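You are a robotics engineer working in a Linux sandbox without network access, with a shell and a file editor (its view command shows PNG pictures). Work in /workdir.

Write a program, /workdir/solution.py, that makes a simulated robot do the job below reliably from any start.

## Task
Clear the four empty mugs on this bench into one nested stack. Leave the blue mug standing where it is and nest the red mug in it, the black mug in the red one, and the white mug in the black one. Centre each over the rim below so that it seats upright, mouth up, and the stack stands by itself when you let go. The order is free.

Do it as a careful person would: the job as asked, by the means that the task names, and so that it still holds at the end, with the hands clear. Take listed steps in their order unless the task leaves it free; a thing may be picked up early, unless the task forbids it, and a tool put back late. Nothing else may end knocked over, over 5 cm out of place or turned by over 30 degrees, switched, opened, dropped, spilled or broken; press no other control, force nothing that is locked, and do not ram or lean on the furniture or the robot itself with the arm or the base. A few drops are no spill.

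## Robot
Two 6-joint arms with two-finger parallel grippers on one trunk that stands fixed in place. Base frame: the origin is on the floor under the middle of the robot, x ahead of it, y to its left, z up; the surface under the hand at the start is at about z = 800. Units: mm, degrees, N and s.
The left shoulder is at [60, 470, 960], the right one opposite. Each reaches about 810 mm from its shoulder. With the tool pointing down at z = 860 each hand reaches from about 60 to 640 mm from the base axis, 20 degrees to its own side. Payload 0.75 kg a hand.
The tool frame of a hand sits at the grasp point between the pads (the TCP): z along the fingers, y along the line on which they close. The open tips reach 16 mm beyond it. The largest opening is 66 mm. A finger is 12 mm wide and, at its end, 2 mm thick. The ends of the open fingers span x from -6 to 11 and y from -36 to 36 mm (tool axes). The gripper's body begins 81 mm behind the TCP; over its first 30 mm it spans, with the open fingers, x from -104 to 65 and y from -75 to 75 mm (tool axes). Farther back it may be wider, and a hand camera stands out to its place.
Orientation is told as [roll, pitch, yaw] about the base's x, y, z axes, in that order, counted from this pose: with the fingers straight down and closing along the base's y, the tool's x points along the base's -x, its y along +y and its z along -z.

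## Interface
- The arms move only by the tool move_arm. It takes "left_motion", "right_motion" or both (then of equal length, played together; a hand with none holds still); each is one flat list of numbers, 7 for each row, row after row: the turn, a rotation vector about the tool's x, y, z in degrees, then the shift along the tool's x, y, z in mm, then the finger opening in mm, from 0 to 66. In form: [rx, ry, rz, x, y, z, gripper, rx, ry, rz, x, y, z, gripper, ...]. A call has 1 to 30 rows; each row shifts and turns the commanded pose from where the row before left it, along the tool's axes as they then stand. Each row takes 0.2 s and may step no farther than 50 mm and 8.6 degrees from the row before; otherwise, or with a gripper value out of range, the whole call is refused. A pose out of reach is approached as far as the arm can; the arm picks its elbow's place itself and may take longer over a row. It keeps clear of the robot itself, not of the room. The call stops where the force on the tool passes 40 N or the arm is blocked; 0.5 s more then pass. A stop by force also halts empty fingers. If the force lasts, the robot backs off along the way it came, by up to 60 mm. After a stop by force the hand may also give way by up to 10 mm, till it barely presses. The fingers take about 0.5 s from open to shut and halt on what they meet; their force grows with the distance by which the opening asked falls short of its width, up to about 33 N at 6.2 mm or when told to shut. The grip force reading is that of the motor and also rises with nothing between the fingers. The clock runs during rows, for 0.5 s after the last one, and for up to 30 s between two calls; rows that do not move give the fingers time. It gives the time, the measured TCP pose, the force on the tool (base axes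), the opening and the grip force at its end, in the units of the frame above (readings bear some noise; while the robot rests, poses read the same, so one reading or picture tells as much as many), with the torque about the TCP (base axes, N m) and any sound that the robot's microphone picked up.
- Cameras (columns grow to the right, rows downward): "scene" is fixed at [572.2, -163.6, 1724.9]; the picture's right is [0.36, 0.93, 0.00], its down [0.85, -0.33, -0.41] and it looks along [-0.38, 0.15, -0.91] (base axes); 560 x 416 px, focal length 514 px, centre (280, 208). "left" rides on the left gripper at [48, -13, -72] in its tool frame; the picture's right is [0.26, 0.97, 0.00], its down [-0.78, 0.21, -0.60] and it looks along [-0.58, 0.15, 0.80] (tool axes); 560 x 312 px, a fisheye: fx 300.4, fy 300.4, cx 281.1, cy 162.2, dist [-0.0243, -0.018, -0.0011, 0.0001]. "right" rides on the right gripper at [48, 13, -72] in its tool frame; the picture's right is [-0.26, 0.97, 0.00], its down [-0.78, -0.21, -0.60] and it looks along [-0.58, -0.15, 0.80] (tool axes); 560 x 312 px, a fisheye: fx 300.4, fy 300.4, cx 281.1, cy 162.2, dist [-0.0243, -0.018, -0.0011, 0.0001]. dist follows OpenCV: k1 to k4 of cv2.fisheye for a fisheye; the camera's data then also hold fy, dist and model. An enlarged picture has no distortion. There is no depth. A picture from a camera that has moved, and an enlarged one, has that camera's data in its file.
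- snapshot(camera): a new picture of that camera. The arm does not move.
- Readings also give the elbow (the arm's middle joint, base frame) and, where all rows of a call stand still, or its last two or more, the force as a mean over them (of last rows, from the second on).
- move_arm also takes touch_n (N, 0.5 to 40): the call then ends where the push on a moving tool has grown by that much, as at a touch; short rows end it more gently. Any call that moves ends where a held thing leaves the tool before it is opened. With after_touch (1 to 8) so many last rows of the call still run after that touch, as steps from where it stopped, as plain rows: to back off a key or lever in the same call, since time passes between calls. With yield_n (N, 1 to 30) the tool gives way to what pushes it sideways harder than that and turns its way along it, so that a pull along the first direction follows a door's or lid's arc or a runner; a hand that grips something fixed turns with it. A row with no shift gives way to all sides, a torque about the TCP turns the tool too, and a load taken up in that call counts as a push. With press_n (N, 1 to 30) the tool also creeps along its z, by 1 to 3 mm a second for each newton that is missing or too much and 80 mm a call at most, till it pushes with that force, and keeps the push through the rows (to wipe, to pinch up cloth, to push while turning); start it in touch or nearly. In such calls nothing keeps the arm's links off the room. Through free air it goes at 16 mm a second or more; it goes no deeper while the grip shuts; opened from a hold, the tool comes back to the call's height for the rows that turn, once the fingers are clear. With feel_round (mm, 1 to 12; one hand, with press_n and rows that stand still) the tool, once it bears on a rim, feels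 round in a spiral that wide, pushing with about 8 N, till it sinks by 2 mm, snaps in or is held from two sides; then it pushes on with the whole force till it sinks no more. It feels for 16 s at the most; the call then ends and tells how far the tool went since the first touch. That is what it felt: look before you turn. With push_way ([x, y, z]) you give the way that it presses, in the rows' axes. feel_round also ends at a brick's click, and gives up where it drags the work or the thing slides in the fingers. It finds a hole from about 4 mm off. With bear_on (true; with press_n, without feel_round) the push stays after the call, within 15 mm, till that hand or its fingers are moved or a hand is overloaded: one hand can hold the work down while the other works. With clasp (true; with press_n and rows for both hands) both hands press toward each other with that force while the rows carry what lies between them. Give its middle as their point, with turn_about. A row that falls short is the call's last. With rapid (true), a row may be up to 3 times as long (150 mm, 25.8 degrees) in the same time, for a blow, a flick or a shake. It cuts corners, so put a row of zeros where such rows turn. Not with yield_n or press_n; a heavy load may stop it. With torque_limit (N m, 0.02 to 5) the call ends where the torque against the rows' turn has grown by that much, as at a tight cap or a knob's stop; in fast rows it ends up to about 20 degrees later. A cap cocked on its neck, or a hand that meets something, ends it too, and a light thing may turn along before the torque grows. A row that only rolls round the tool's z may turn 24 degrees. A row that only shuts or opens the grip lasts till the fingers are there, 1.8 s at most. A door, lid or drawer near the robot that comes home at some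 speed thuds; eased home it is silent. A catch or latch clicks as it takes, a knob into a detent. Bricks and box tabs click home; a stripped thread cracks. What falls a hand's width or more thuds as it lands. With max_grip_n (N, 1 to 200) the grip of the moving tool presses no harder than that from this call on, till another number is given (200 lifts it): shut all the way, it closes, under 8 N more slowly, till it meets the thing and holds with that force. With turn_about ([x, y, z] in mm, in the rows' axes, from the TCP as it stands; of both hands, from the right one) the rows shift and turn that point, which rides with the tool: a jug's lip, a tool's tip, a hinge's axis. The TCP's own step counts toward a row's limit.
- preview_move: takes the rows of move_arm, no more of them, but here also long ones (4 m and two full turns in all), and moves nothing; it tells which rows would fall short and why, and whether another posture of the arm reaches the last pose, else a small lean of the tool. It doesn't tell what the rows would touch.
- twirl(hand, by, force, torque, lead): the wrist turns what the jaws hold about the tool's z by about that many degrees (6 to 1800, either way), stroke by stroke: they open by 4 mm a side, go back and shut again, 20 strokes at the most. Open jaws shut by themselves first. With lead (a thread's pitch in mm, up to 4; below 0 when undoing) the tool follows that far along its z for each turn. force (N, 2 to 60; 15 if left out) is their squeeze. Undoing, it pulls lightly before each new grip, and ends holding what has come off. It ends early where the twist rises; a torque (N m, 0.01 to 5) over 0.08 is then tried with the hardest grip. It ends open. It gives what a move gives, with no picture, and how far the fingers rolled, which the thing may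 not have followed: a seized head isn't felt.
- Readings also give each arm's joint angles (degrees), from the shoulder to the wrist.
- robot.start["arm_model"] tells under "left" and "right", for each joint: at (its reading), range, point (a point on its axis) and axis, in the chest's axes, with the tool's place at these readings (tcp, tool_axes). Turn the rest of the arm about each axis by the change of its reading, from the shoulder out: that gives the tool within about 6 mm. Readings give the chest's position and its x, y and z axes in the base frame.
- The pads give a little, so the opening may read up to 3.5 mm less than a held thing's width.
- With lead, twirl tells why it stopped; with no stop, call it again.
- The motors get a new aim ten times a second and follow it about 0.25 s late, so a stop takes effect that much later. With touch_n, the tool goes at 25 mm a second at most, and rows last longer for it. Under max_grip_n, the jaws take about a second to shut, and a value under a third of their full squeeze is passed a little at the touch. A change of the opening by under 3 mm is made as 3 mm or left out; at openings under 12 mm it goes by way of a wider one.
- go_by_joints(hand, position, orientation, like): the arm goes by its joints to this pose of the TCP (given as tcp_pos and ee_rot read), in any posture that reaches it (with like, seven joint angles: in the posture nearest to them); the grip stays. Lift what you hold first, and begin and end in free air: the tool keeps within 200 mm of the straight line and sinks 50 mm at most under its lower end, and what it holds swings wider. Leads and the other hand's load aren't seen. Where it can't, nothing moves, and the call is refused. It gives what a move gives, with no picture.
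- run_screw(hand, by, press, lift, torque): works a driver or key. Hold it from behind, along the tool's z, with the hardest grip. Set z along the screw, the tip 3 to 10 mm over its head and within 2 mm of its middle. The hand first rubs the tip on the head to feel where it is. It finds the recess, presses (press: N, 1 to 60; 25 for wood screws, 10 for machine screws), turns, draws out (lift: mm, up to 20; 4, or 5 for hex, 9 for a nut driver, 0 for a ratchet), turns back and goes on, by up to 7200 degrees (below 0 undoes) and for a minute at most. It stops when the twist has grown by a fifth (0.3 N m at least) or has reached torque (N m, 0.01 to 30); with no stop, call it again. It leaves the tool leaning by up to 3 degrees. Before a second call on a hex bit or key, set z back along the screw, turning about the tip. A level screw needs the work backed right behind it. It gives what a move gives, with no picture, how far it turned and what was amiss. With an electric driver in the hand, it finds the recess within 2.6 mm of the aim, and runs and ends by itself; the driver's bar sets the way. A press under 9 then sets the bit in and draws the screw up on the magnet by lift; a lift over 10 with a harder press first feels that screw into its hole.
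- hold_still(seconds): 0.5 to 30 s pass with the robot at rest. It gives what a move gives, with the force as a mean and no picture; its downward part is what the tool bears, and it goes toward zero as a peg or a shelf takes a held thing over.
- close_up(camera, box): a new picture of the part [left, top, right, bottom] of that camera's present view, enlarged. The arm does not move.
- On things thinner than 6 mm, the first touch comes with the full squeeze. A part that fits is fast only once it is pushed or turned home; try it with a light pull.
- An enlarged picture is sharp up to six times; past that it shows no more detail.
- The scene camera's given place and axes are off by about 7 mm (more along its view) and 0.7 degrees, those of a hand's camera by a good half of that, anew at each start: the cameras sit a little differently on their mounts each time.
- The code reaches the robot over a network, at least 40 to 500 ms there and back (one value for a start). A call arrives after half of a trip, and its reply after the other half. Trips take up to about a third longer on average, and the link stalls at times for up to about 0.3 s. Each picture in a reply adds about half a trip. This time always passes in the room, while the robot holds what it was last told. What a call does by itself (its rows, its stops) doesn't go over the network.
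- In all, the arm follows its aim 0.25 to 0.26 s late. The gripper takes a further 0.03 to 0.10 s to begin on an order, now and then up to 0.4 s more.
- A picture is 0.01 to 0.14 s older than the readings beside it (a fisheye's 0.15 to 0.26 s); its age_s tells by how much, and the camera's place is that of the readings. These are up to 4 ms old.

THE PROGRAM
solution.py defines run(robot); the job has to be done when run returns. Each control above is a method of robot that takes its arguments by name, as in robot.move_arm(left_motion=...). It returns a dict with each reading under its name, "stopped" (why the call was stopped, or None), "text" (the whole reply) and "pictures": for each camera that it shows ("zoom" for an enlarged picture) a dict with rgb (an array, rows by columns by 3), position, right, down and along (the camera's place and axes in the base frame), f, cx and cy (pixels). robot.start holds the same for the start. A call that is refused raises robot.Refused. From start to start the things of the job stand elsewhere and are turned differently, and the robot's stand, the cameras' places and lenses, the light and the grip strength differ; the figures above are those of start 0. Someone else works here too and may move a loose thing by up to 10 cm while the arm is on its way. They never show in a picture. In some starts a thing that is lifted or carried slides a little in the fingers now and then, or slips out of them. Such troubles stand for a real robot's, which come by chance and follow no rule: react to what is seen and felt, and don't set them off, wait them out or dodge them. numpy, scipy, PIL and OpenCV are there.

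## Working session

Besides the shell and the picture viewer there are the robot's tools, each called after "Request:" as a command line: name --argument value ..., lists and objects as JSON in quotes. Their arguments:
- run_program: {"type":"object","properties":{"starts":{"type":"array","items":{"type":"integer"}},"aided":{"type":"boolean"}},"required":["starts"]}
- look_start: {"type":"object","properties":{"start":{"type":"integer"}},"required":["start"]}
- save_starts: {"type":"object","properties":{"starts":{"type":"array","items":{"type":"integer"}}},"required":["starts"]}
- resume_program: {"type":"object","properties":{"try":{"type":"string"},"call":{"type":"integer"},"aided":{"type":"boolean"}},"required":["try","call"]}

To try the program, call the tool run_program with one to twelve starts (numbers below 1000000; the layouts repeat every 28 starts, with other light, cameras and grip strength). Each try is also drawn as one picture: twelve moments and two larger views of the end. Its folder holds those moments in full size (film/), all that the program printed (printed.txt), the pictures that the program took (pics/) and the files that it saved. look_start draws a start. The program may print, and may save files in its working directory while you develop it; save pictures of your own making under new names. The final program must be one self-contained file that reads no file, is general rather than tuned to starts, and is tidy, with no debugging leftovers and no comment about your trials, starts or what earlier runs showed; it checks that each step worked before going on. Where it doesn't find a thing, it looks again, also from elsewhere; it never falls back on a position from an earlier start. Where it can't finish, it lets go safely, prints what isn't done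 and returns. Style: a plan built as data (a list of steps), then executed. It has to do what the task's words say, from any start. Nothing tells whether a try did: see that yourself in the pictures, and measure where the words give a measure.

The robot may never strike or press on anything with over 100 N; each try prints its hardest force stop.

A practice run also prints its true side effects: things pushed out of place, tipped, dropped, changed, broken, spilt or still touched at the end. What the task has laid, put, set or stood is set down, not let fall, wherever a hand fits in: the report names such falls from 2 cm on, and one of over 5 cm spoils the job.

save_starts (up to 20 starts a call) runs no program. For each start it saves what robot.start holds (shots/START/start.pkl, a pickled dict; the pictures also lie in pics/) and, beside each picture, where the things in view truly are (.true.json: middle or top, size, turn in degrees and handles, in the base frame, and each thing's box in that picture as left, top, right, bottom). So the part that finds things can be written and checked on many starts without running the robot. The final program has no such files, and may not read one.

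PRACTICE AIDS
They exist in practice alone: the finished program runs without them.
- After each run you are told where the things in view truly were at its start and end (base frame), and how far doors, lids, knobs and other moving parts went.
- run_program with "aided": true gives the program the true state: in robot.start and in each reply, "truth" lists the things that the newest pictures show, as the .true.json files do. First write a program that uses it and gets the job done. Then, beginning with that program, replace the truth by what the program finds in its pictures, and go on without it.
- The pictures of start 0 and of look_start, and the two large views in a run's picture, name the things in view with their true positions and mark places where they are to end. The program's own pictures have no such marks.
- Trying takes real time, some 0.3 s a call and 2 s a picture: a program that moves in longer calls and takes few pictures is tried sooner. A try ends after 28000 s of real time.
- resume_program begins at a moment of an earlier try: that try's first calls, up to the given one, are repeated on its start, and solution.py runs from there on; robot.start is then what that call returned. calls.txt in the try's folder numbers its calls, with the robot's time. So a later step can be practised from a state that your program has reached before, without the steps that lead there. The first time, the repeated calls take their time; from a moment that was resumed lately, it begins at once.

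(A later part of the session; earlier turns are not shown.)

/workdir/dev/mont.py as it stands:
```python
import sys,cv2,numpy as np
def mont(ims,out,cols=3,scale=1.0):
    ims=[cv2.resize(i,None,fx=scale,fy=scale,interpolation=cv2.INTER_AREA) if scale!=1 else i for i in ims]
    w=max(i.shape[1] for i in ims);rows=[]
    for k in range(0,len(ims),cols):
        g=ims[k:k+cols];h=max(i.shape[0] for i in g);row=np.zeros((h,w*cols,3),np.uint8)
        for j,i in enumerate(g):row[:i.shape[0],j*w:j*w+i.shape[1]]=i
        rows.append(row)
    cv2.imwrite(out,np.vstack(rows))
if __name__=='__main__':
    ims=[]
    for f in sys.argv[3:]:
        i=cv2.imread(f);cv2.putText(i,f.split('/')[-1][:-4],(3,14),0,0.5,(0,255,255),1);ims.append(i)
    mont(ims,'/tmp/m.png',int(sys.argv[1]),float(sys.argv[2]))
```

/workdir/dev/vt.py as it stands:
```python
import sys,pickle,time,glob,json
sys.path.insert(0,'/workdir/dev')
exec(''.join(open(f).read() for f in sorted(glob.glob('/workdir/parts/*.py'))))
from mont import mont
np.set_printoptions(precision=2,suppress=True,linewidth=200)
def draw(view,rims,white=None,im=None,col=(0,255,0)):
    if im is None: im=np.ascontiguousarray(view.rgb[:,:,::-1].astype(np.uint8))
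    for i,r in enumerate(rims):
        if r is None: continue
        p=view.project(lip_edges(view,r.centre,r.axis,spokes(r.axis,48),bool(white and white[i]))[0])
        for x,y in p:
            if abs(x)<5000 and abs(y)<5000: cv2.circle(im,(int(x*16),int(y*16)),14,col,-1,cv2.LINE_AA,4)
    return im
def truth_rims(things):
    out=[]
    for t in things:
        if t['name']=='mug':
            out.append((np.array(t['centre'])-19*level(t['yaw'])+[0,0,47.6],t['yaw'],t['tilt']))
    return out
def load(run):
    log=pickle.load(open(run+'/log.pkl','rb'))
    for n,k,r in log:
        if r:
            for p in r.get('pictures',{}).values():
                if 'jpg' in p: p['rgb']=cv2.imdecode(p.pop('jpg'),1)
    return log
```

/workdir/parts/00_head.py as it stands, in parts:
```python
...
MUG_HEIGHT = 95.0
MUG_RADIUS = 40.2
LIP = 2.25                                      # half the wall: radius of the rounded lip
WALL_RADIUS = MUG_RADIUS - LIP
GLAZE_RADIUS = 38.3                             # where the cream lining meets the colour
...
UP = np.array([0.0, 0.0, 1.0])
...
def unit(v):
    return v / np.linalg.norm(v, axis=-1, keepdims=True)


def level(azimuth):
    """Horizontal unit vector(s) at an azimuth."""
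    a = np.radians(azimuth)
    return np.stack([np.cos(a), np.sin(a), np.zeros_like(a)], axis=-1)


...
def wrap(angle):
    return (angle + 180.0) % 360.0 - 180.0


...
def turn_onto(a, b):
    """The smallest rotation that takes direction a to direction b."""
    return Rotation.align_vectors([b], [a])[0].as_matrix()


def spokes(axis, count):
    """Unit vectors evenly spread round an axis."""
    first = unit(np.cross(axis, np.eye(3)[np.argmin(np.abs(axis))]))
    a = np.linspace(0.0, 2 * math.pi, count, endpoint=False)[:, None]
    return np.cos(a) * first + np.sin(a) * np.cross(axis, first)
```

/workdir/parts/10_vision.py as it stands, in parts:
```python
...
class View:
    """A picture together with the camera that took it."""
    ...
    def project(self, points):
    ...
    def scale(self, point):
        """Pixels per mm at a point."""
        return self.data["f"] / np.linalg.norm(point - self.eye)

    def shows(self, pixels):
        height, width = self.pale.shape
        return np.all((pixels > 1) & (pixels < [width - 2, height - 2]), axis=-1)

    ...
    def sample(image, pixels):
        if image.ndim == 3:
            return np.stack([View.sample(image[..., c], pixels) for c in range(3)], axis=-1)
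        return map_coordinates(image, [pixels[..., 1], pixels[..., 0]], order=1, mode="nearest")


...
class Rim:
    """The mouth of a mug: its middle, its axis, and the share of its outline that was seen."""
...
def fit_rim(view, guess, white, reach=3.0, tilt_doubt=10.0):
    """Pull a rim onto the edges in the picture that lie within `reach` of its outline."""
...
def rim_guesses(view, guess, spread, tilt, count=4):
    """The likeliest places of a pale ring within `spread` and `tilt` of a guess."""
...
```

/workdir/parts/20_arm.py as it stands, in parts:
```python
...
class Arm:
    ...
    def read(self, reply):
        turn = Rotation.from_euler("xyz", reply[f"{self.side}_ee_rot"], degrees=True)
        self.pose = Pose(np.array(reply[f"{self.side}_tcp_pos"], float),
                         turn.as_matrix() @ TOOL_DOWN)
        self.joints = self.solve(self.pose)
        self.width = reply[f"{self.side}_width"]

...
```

View /tmp/m.png

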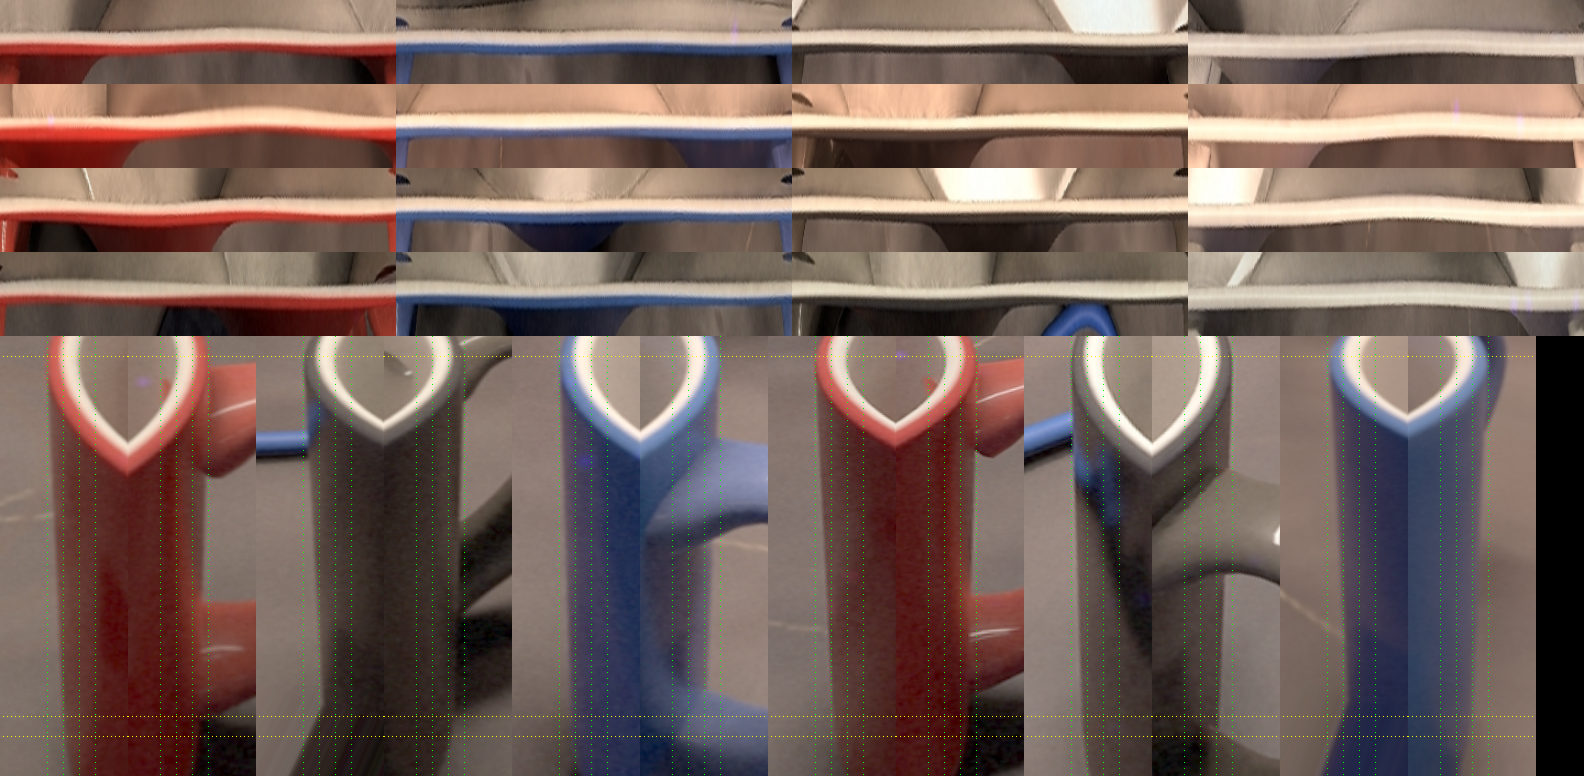

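```bash
cd /workdir; sed -i 's/^MUG_RADIUS = 40.2/MUG_RADIUS = 40.0/' parts/00_head.py; cat > /tmp/t4.py <<'EOF'
exec(open('/workdir/dev/vt.py').read())
data=pickle.load(open('/tmp/cal.pkl','rb'))
rows=[]
for run,grp,sc,i,T,f,pic in data:
    v=View(pic)
    if f.seen<0.6: continue
    g=fit_rim(v,f,False,tilt_doubt=0.3 if sc else 3)
    u=spokes(g.axis,72);s=unit(v.eye-g.centre);face=u@s
    side=np.abs(face)<0.3
    P=lambda r,img=v.pale,m=side:np.median(v.sample(img,v.project(g.centre+r*u[m])),axis=0)
    wide=(P(GLAZE_RADIUS-3.3)-P(GLAZE_RADIUS-6.5))/(P(GLAZE_RADIUS-1.5)-P(GLAZE_RADIUS-6.5))
    lip=P(GLAZE_RADIUS-1.3,v.rgb);band=P(GLAZE_RADIUS+1.0,v.rgb,face>-0.1)
    near=face>0.5*face.max()
    wall=np.median(v.sample(v.rgb,v.project(g.centre+39*u[near][:,None]-np.array([25,45,65])[:,None]*g.axis)).reshape(-1,3),axis=0)
    rows.append((not sc,i,[g.seen,wide,*(band/lip),*(wall/lip),face.max(),P(GLAZE_RADIUS+3.5)/lip.min()]))
for k,g in itertools.groupby(sorted(rows,key=lambda r:r[:2]),key=lambda r:r[:2]):
    a=np.array([r[2] for r in g]);print(k,len(a));print('  ',a.min(0));print('  ',a.max(0))
    print('   R/G band',(a[:,2]/a[:,3]).min().round(2),(a[:,2]/a[:,3]).max().round(2),' B/R',(a[:,4]/a[:,2]).min().round(2),(a[:,4]/a[:,2]).max().round(2))
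EOF
python3 /tmp/t4.py
```

```text
(False, 0) 8
   [ 1.   -0.23  0.69  0.25  0.24  0.24  0.06  0.04  0.09  0.15]
   [1.   0.04 0.87 0.28 0.26 0.37 0.21 0.21 0.5  0.38]
   R/G band 2.69 3.1  B/R 0.3 0.35
(False, 1) 8
   [ 1.   -0.18  0.26  0.38  0.63  0.09  0.09  0.19  0.02  0.25]
   [1.   0.18 0.35 0.43 0.73 0.92 0.97 1.05 0.34 0.39]
   R/G band 0.65 0.82  B/R 1.97 2.58
(False, 2) 8
   [ 1.   -0.15  0.24  0.22  0.22  0.09  0.07  0.07  0.02  0.21]
   [1.   0.05 0.34 0.26 0.26 0.81 0.81 0.82 0.35 0.39]
   R/G band 1.03 1.3  B/R 0.76 1.0
(False, 3) 8
   [0.91 0.56 0.33 0.31 0.31 0.17 0.15 0.14 0.07 0.3 ]
   [1.   0.68 0.54 0.44 0.46 0.53 0.41 0.4  0.36 0.36]
   R/G band 1.07 1.3  B/R 0.76 0.96
(True, 0) 12
   [0.94 0.09 0.6  0.2  0.18 0.15 0.01 0.01 0.5  0.07]
   [1.   0.29 0.93 0.28 0.27 0.3  0.11 0.09 0.93 0.37]
   R/G band 2.71 3.27  B/R 0.29 0.36
(True, 1) 13
   [0.68 0.08 0.25 0.37 0.6  0.02 0.05 0.15 0.71 0.04]
   [1.   0.28 0.53 0.83 1.38 0.07 0.15 0.39 0.95 0.34]
   R/G band 0.64 0.71  B/R 2.28 2.69
(True, 2) 10
   [0.88 0.09 0.25 0.24 0.25 0.02 0.02 0.02 0.72 0.22]
   [1.   0.22 0.36 0.28 0.28 0.07 0.04 0.03 0.93 0.36]
   R/G band 1.02 1.28  B/R 0.77 1.01
(True, 3) 12
   [0.91 0.68 0.27 0.25 0.25 0.18 0.17 0.17 0.68 0.16]
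   [1.   0.74 0.36 0.34 0.35 0.31 0.29 0.34 0.89 0.34]
   R/G band 1.07 1.17  B/R 0.86 1.17
```

```bash
cd /workdir && cat > parts/15_mugs.py <<'EOF'
def colour_of(view, rim):
    """The colour of the glaze round a rim, judged against the pale lining beside it."""
    rim = fit_rim(view, rim, white=False, tilt_doubt=1.0)
    radial = spokes(rim.axis, 72)
    facing = radial @ unit(view.eye - rim.centre)

    def ring(offset, where):
        pixels = view.project(rim.centre + (GLAZE_RADIUS + offset) * radial[where])
        return np.median(view.sample(view.rgb, pixels), axis=0) + 1.0

    flanks = np.abs(facing) < 0.3
    lining = ring(-1.4, flanks)
    red, green, blue = ring(1.0, facing > -0.1) / lining
    if red > 1.7 * green:
        return "red"
    if blue > 1.4 * red:
        return "blue"
    if facing.max() > 0.6:
        wall = rim.centre + GLAZE_RADIUS * radial[facing > 0.6 * facing.max()] - 30 * rim.axis
        shade = np.median(view.sample(view.pale, view.project(wall))) / lining.min()
        return "white" if shade > 0.1 else "black"
    hollow = ring(-6.5, flanks).min()
    broad_lip = ring(-3.3, flanks).min() - hollow > 0.4 * (lining.min() - hollow)
    return "white" if broad_lip else "black"


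def find_rim(view, guess, colour, spread, tilt=10.0, least=0.45):
    """The best seen rim of a mug of this colour near a guess, or None."""
    if view is None:
        return None
    rims = [fit_rim(view, g, colour == "white") for g in rim_guesses(view, guess, spread, tilt)]
    for rim in sorted(rims, key=lambda r: -r.seen):
        if rim.seen >= least and colour_of(view, rim) == colour:
            return rim
    return None


def handle_azimuth(view, rim, colour):
    """Where a bar in the colour of the glaze stands out from the mug, seen from above."""
    turns = np.arange(0.0, 360.0, 3.0)
    out, aside = level(turns)[:, None, None], level(turns + 90)[:, None, None]
    arch = np.array([[48, 9], [53, 9], [58, 11], [63, 14], [68, 19]], float)[:, :, None, None]
    tipped = turn_onto(UP, rim.axis)

    def colours(offsets):
        points = arch[:, 0] * out - arch[:, 1] * UP + np.array(offsets)[:, None] * aside
        return view.sample(view.rgb, view.project(rim.centre + points @ tipped.T))

    lip = WALL_RADIUS if colour == "white" else GLAZE_RADIUS + 1.0
    glaze = np.median(view.sample(view.rgb, view.project(rim.centre + lip * level(turns))), axis=0)
    bar, flanks = colours([-3.0, 0.0, 3.0]), colours([-13.0, 13.0])
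    contrast = np.linalg.norm(np.median(bar, axis=2, keepdims=True) - flanks, axis=-1)
    off_hue = np.linalg.norm(unit(bar + 1) - unit(glaze), axis=-1).mean(axis=(1, 2))
    off_shade = np.abs(np.log((bar.sum(axis=-1) + 9) / (glaze.sum() + 9)) - 0.15).mean(axis=(1, 2))
    score = np.log(np.median(contrast, axis=1) + 8).mean(axis=1) - 12 * off_hue - 2 * off_shade
    return float(turns[np.argmax(gaussian_filter1d(score, 1.0, mode="wrap"))])


def ring_places(view, heights):
    """Middles of level pale rings at these heights over the bench, the clearest first."""
    cell = 2.0
    xs, ys = np.arange(170, 700, cell), np.arange(-560, 560, cell)
    around = np.stack(np.meshgrid(*[np.arange(-23, 24) * cell] * 2, indexing="ij"), axis=-1)
    radius = np.linalg.norm(around, axis=-1, keepdims=True) + 1e-6
    kernel = -around / radius * np.exp(-0.5 * ((radius - GLAZE_RADIUS - 1) / 1.2) ** 2)
    kernel /= np.linalg.norm(kernel, axis=-1).sum()
    found = []
    for height in heights:
        grid = np.stack([*np.meshgrid(xs, ys, indexing="ij"), np.full((len(xs), len(ys)), height)],
                        axis=-1)
        pixels = view.project(grid)
        plan = cv2.GaussianBlur(np.sqrt(view.sample(view.pale, pixels)), (0, 0), 0.6)
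        slope = np.stack(np.gradient(plan), axis=-1) * view.shows(pixels)[..., None]
        slope /= np.linalg.norm(slope, axis=-1, keepdims=True) + 0.4
        score = sum(cv2.filter2D(slope[..., k], -1, kernel[..., k]) for k in (0, 1))
        for i, j in zip(*np.nonzero((score == maximum_filter(score, 15)) & (score > 0.17))):
            found.append((score[i, j], grid[i, j]))
    places = []
    for _, place in sorted(found, key=lambda f: -f[0]):
        if all(np.linalg.norm(view.project(place) - view.project(p)) > 35 * view.scale(p)
               for p in places):
            places.append(place)
    return places[:8]


EOF
cat > /tmp/t5.py <<'EOF'
exec(open('/workdir/dev/vt.py').read())
data=pickle.load(open('/tmp/cal.pkl','rb'));C=['red','blue','black','white']
errs=[];bad=0
for run,grp,sc,i,T,f,pic in data:
    v=View(pic)
    if f.seen<0.6: continue
    c=colour_of(v,f)
    if c!=C[i]: print('colour',run,grp,sc,C[i],c,f.seen)
    if sc: errs.append(round(wrap(handle_azimuth(v,Rim(f.centre,UP),c)-T[1])))
print(errs)
for s in range(40):
    d=pickle.load(open(f'/workdir/shots/{s}/start.pkl','rb'));v=View(d['pictures']['scene'])
    T=truth_rims(json.load(open(f'/workdir/shots/{s}/pics/000_scene.true.json'))['things'])
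    t=time.time();P=ring_places(v,895+93*np.arange(4));o=''
    for p in P:
        e=[np.linalg.norm(p-t_[0]) for t_ in T];k=np.argmin(e);f=fit_rim(v,Rim(p,UP),False,tilt_doubt=1)
        o+=' %s:%.2f'%(C[k] if e[k]<40 else 'x%d'%p[2],f.seen)
    if s<14:print(s,o,'%.1fs'%(time.time()-t))
EOF
python3 /tmp/t5.py
```

```text
[2, 1, -1, 2, 3, -1, 0, 0, -1, 0, 0, 0, -2, -1, 176, -1, -2, -3, 47, 2, 0, -1, -3, 0, -1, -1, 125, 0, -1, -1, -3, 3]
0  blue:1.00 red:1.00 black:1.00 white:0.83 x895:0.42 x988:0.33 x1174:0.28 x988:0.22 0.2s
1  blue:1.00 black:1.00 red:1.00 white:0.70 x988:0.22 x1081:0.24 x1081:0.19 x895:0.30 0.3s
2  blue:1.00 black:1.00 white:1.00 red:0.74 x895:0.37 x988:0.22 x988:0.31 x988:0.33 0.3s
3  black:1.00 blue:1.00 x988:0.87 red:0.70 x895:0.29 x1081:0.30 x1174:0.28 x1081:0.30 0.3s
4  blue:1.00 red:1.00 black:1.00 white:0.99 x988:0.38 x988:0.38 x988:0.33 x1081:0.25 0.2s
5  red:1.00 white:0.99 black:1.00 blue:0.83 x895:0.36 x1081:0.26 x895:0.35 x1174:0.26 0.2s
6  blue:1.00 red:1.00 black:1.00 white:0.94 x1081:0.29 x895:0.24 x895:0.40 x988:0.33 0.2s
7  blue:1.00 black:1.00 red:1.00 white:0.97 x988:0.35 x988:0.35 x1081:0.33 x988:0.31 0.2s
8  black:1.00 white:0.97 red:0.80 blue:0.69 x1081:0.35 x988:0.29 x988:0.31 x895:0.40 0.2s
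9  blue:1.00 black:1.00 x988:0.95 red:0.60 x1081:0.26 x1174:0.23 x988:0.28 x988:0.21 0.2s
10  red:1.00 black:1.00 blue:1.00 white:0.93 x1081:0.38 x1081:0.31 x1174:0.27 x1081:0.31 0.2s
11  red:1.00 black:1.00 blue:1.00 white:0.95 x1081:0.47 x988:0.22 x988:0.28 x895:0.44 0.3s
12  red:1.00 blue:1.00 black:1.00 white:0.94 x1081:0.29 x1081:0.33 x988:0.31 x1174:0.36 0.3s
13  x988:1.00 red:1.00 black:1.00 blue:1.00 x1081:0.33 x1174:0.33 x1081:0.28 x895:0.40 0.2s
```

```bash
cd /workdir; cat > /tmp/t6.py <<'EOF'
exec(open('/workdir/dev/vt.py').read())
data=pickle.load(open('/tmp/cal.pkl','rb'));C=['red','blue','black','white'];ims=[]
for run,grp,sc,i,T,f,pic in data:
    if not sc or i!=2: continue
    v=View(pic);im=draw(v,[]);u=level(T[1]);w=level(T[1]+90)
    for r,d in [[48, 9], [53, 9], [58, 11], [63, 14], [68, 19],[73,27],[77,40]]:
        for o in(-13,0,13):
            x,y=v.project(f.centre+r*u-d*UP+o*w);cv2.circle(im,(int(x),int(y)),1,(0,255,0),-1)
    a=handle_azimuth(v,Rim(f.centre,UP),'black');x,y=v.project(f.centre+60*level(a));cv2.circle(im,(int(x),int(y)),4,(0,0,255),-1)
    ims.append(im[10:400,85:475])
mont(ims,'/tmp/m.png',4)
EOF
python3 /tmp/t6.py
```

```text
(no output)
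```

View /tmp/m.png

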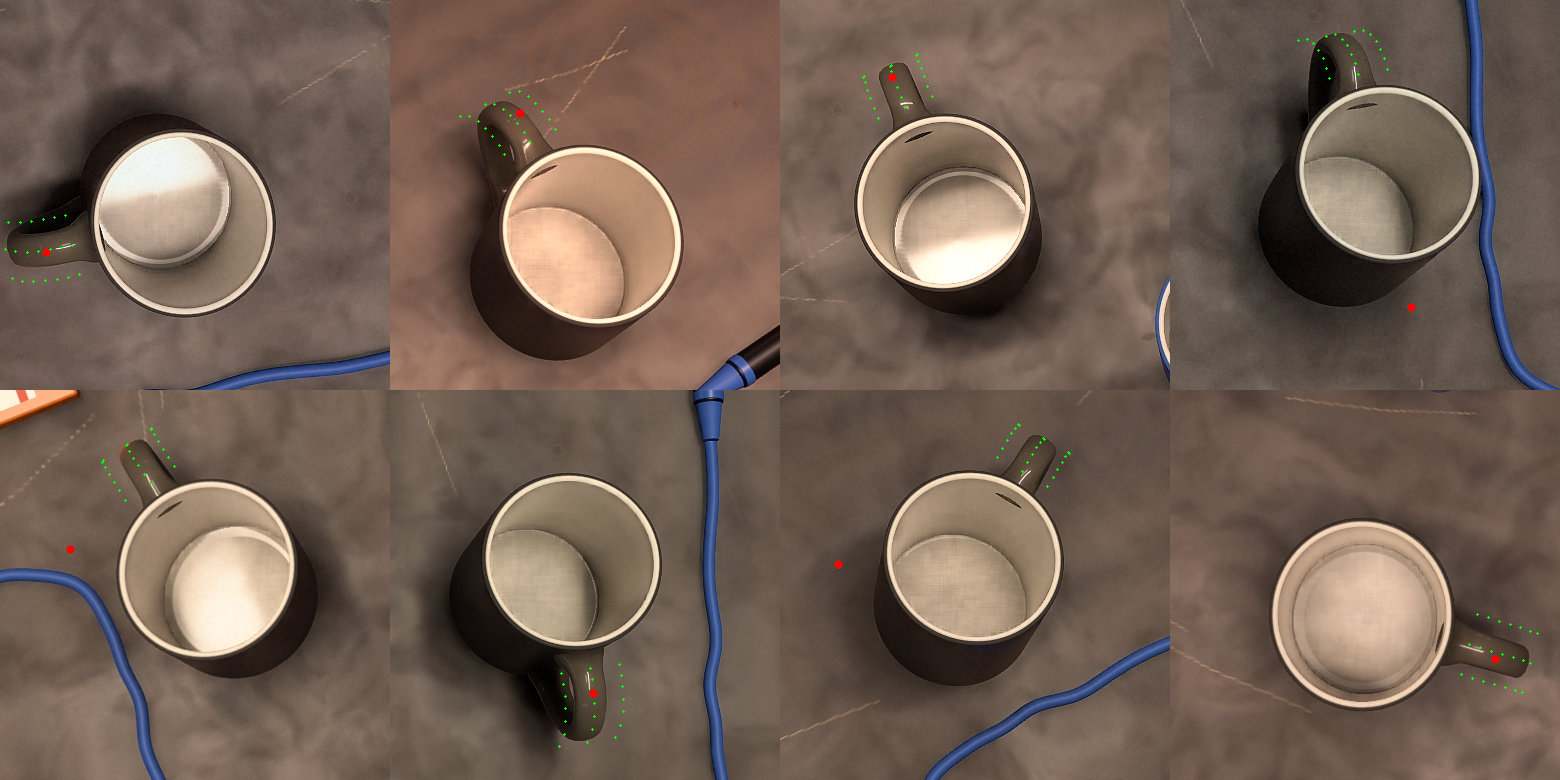

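```bash
cd /workdir; python3 - <<'EOF'
s=open('parts/15_mugs.py').read()
a=s.index('def handle_azimuth');b=s.index('def ring_places')
s=s[:a]+'''def handle_azimuth(view, rim):
    """The direction in which both edges of the handle's arch show, seen from above."""
    turns = np.arange(0.0, 360.0, 2.0)
    tipped = turn_onto(UP, rim.axis)
    out, aside = (level(turns + by)[:, None] @ tipped.T for by in (0, 90))
    arch = rim.centre + HANDLE_ARCH[:, :1] * out - HANDLE_ARCH[:, 1:] * rim.axis
    along = unit(np.gradient(arch, axis=1))
    across = unit(np.cross(along, view.eye - arch))
    sideways = np.sum(across * aside, axis=-1, keepdims=True)
    half_width = np.sqrt(4.5 ** 2 + (7.0 ** 2 - 4.5 ** 2) * sideways ** 2)
    shade = np.log(cv2.GaussianBlur(view.rgb, (0, 0), 0.8) + 15)

    def edge(sign):
        offsets = np.arange(-2.4, 2.5, 0.6)[:, None, None, None]
        strip = view.sample(shade, view.project(arch + sign * (half_width + offsets) * across))
        step = np.linalg.norm(strip[2:] - strip[:-2], axis=-1).max(axis=0)
        return (step / (step + 0.25)).mean(axis=1)

    return float(turns[np.argmax(gaussian_filter1d(edge(1) * edge(-1), 1.0, mode="wrap"))])


'''+s[b:]
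open('parts/15_mugs.py','w').write(s)
s=open('parts/00_head.py').read()
s=s.replace('''PITCH =''','''# The upper arch of the handle: distance from the mug's axis and depth below the rim.
HANDLE_ARCH = np.array([[47, 13], [50, 12.5], [53, 13], [56, 14], [59, 15.5], [62, 18],
                        [65, 21], [68, 25], [70, 30]], float)
PITCH =''')
open('parts/00_head.py','w').write(s)
EOF
cat > /tmp/t5.py <<'EOF'
exec(open('/workdir/dev/vt.py').read().replace("exec(''.join(open(f).read() for f in sorted(glob.glob('/workdir/parts/*.py'))))","exec(''.join(open(f).read() for f in sorted(glob.glob('/workdir/parts/*.py'))).replace('    return float(turns[np.argmax','    global SC;SC=edge(1)*edge(-1)\\n    return float(turns[np.argmax'))"))
data=pickle.load(open('/tmp/cal.pkl','rb'));C=['red','blue','black','white']
for c in range(4):
  o=''
  for run,grp,sc,i,T,f,pic in data:
    if sc and i==c:
        v=View(pic);a=handle_azimuth(v,Rim(f.centre,UP));far=np.abs(wrap(np.arange(0,360,2)-T[1]))>30
        o+=' %d(%.2f/%.2f)'%(wrap(a-T[1]),SC[~far].max(),SC[far].max())
  print(C[c],o)
EOF
python3 /tmp/t5.py
```

```text
red  1(0.53/0.07) 0(0.57/0.10) -1(0.53/0.08) 1(0.46/0.29) -1(0.47/0.08) 0(0.64/0.06) -1(0.50/0.22) 0(0.46/0.04)
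blue  -1(0.46/0.22) -1(0.43/0.03) 0(0.44/0.07) 1(0.48/0.23) -1(0.41/0.07) -1(0.44/0.24) 0(0.41/0.05) 1(0.42/0.22)
black  -1(0.60/0.09) 0(0.47/0.04) -1(0.58/0.07) 1(0.48/0.19) -1(0.56/0.19) -1(0.49/0.11) -1(0.53/0.09) 0(0.47/0.05)
white  0(0.63/0.15) -1(0.62/0.04) 0(0.68/0.09) 1(0.70/0.09) -1(0.67/0.18) 0(0.63/0.05) 0(0.68/0.05) 1(0.67/0.05)
```

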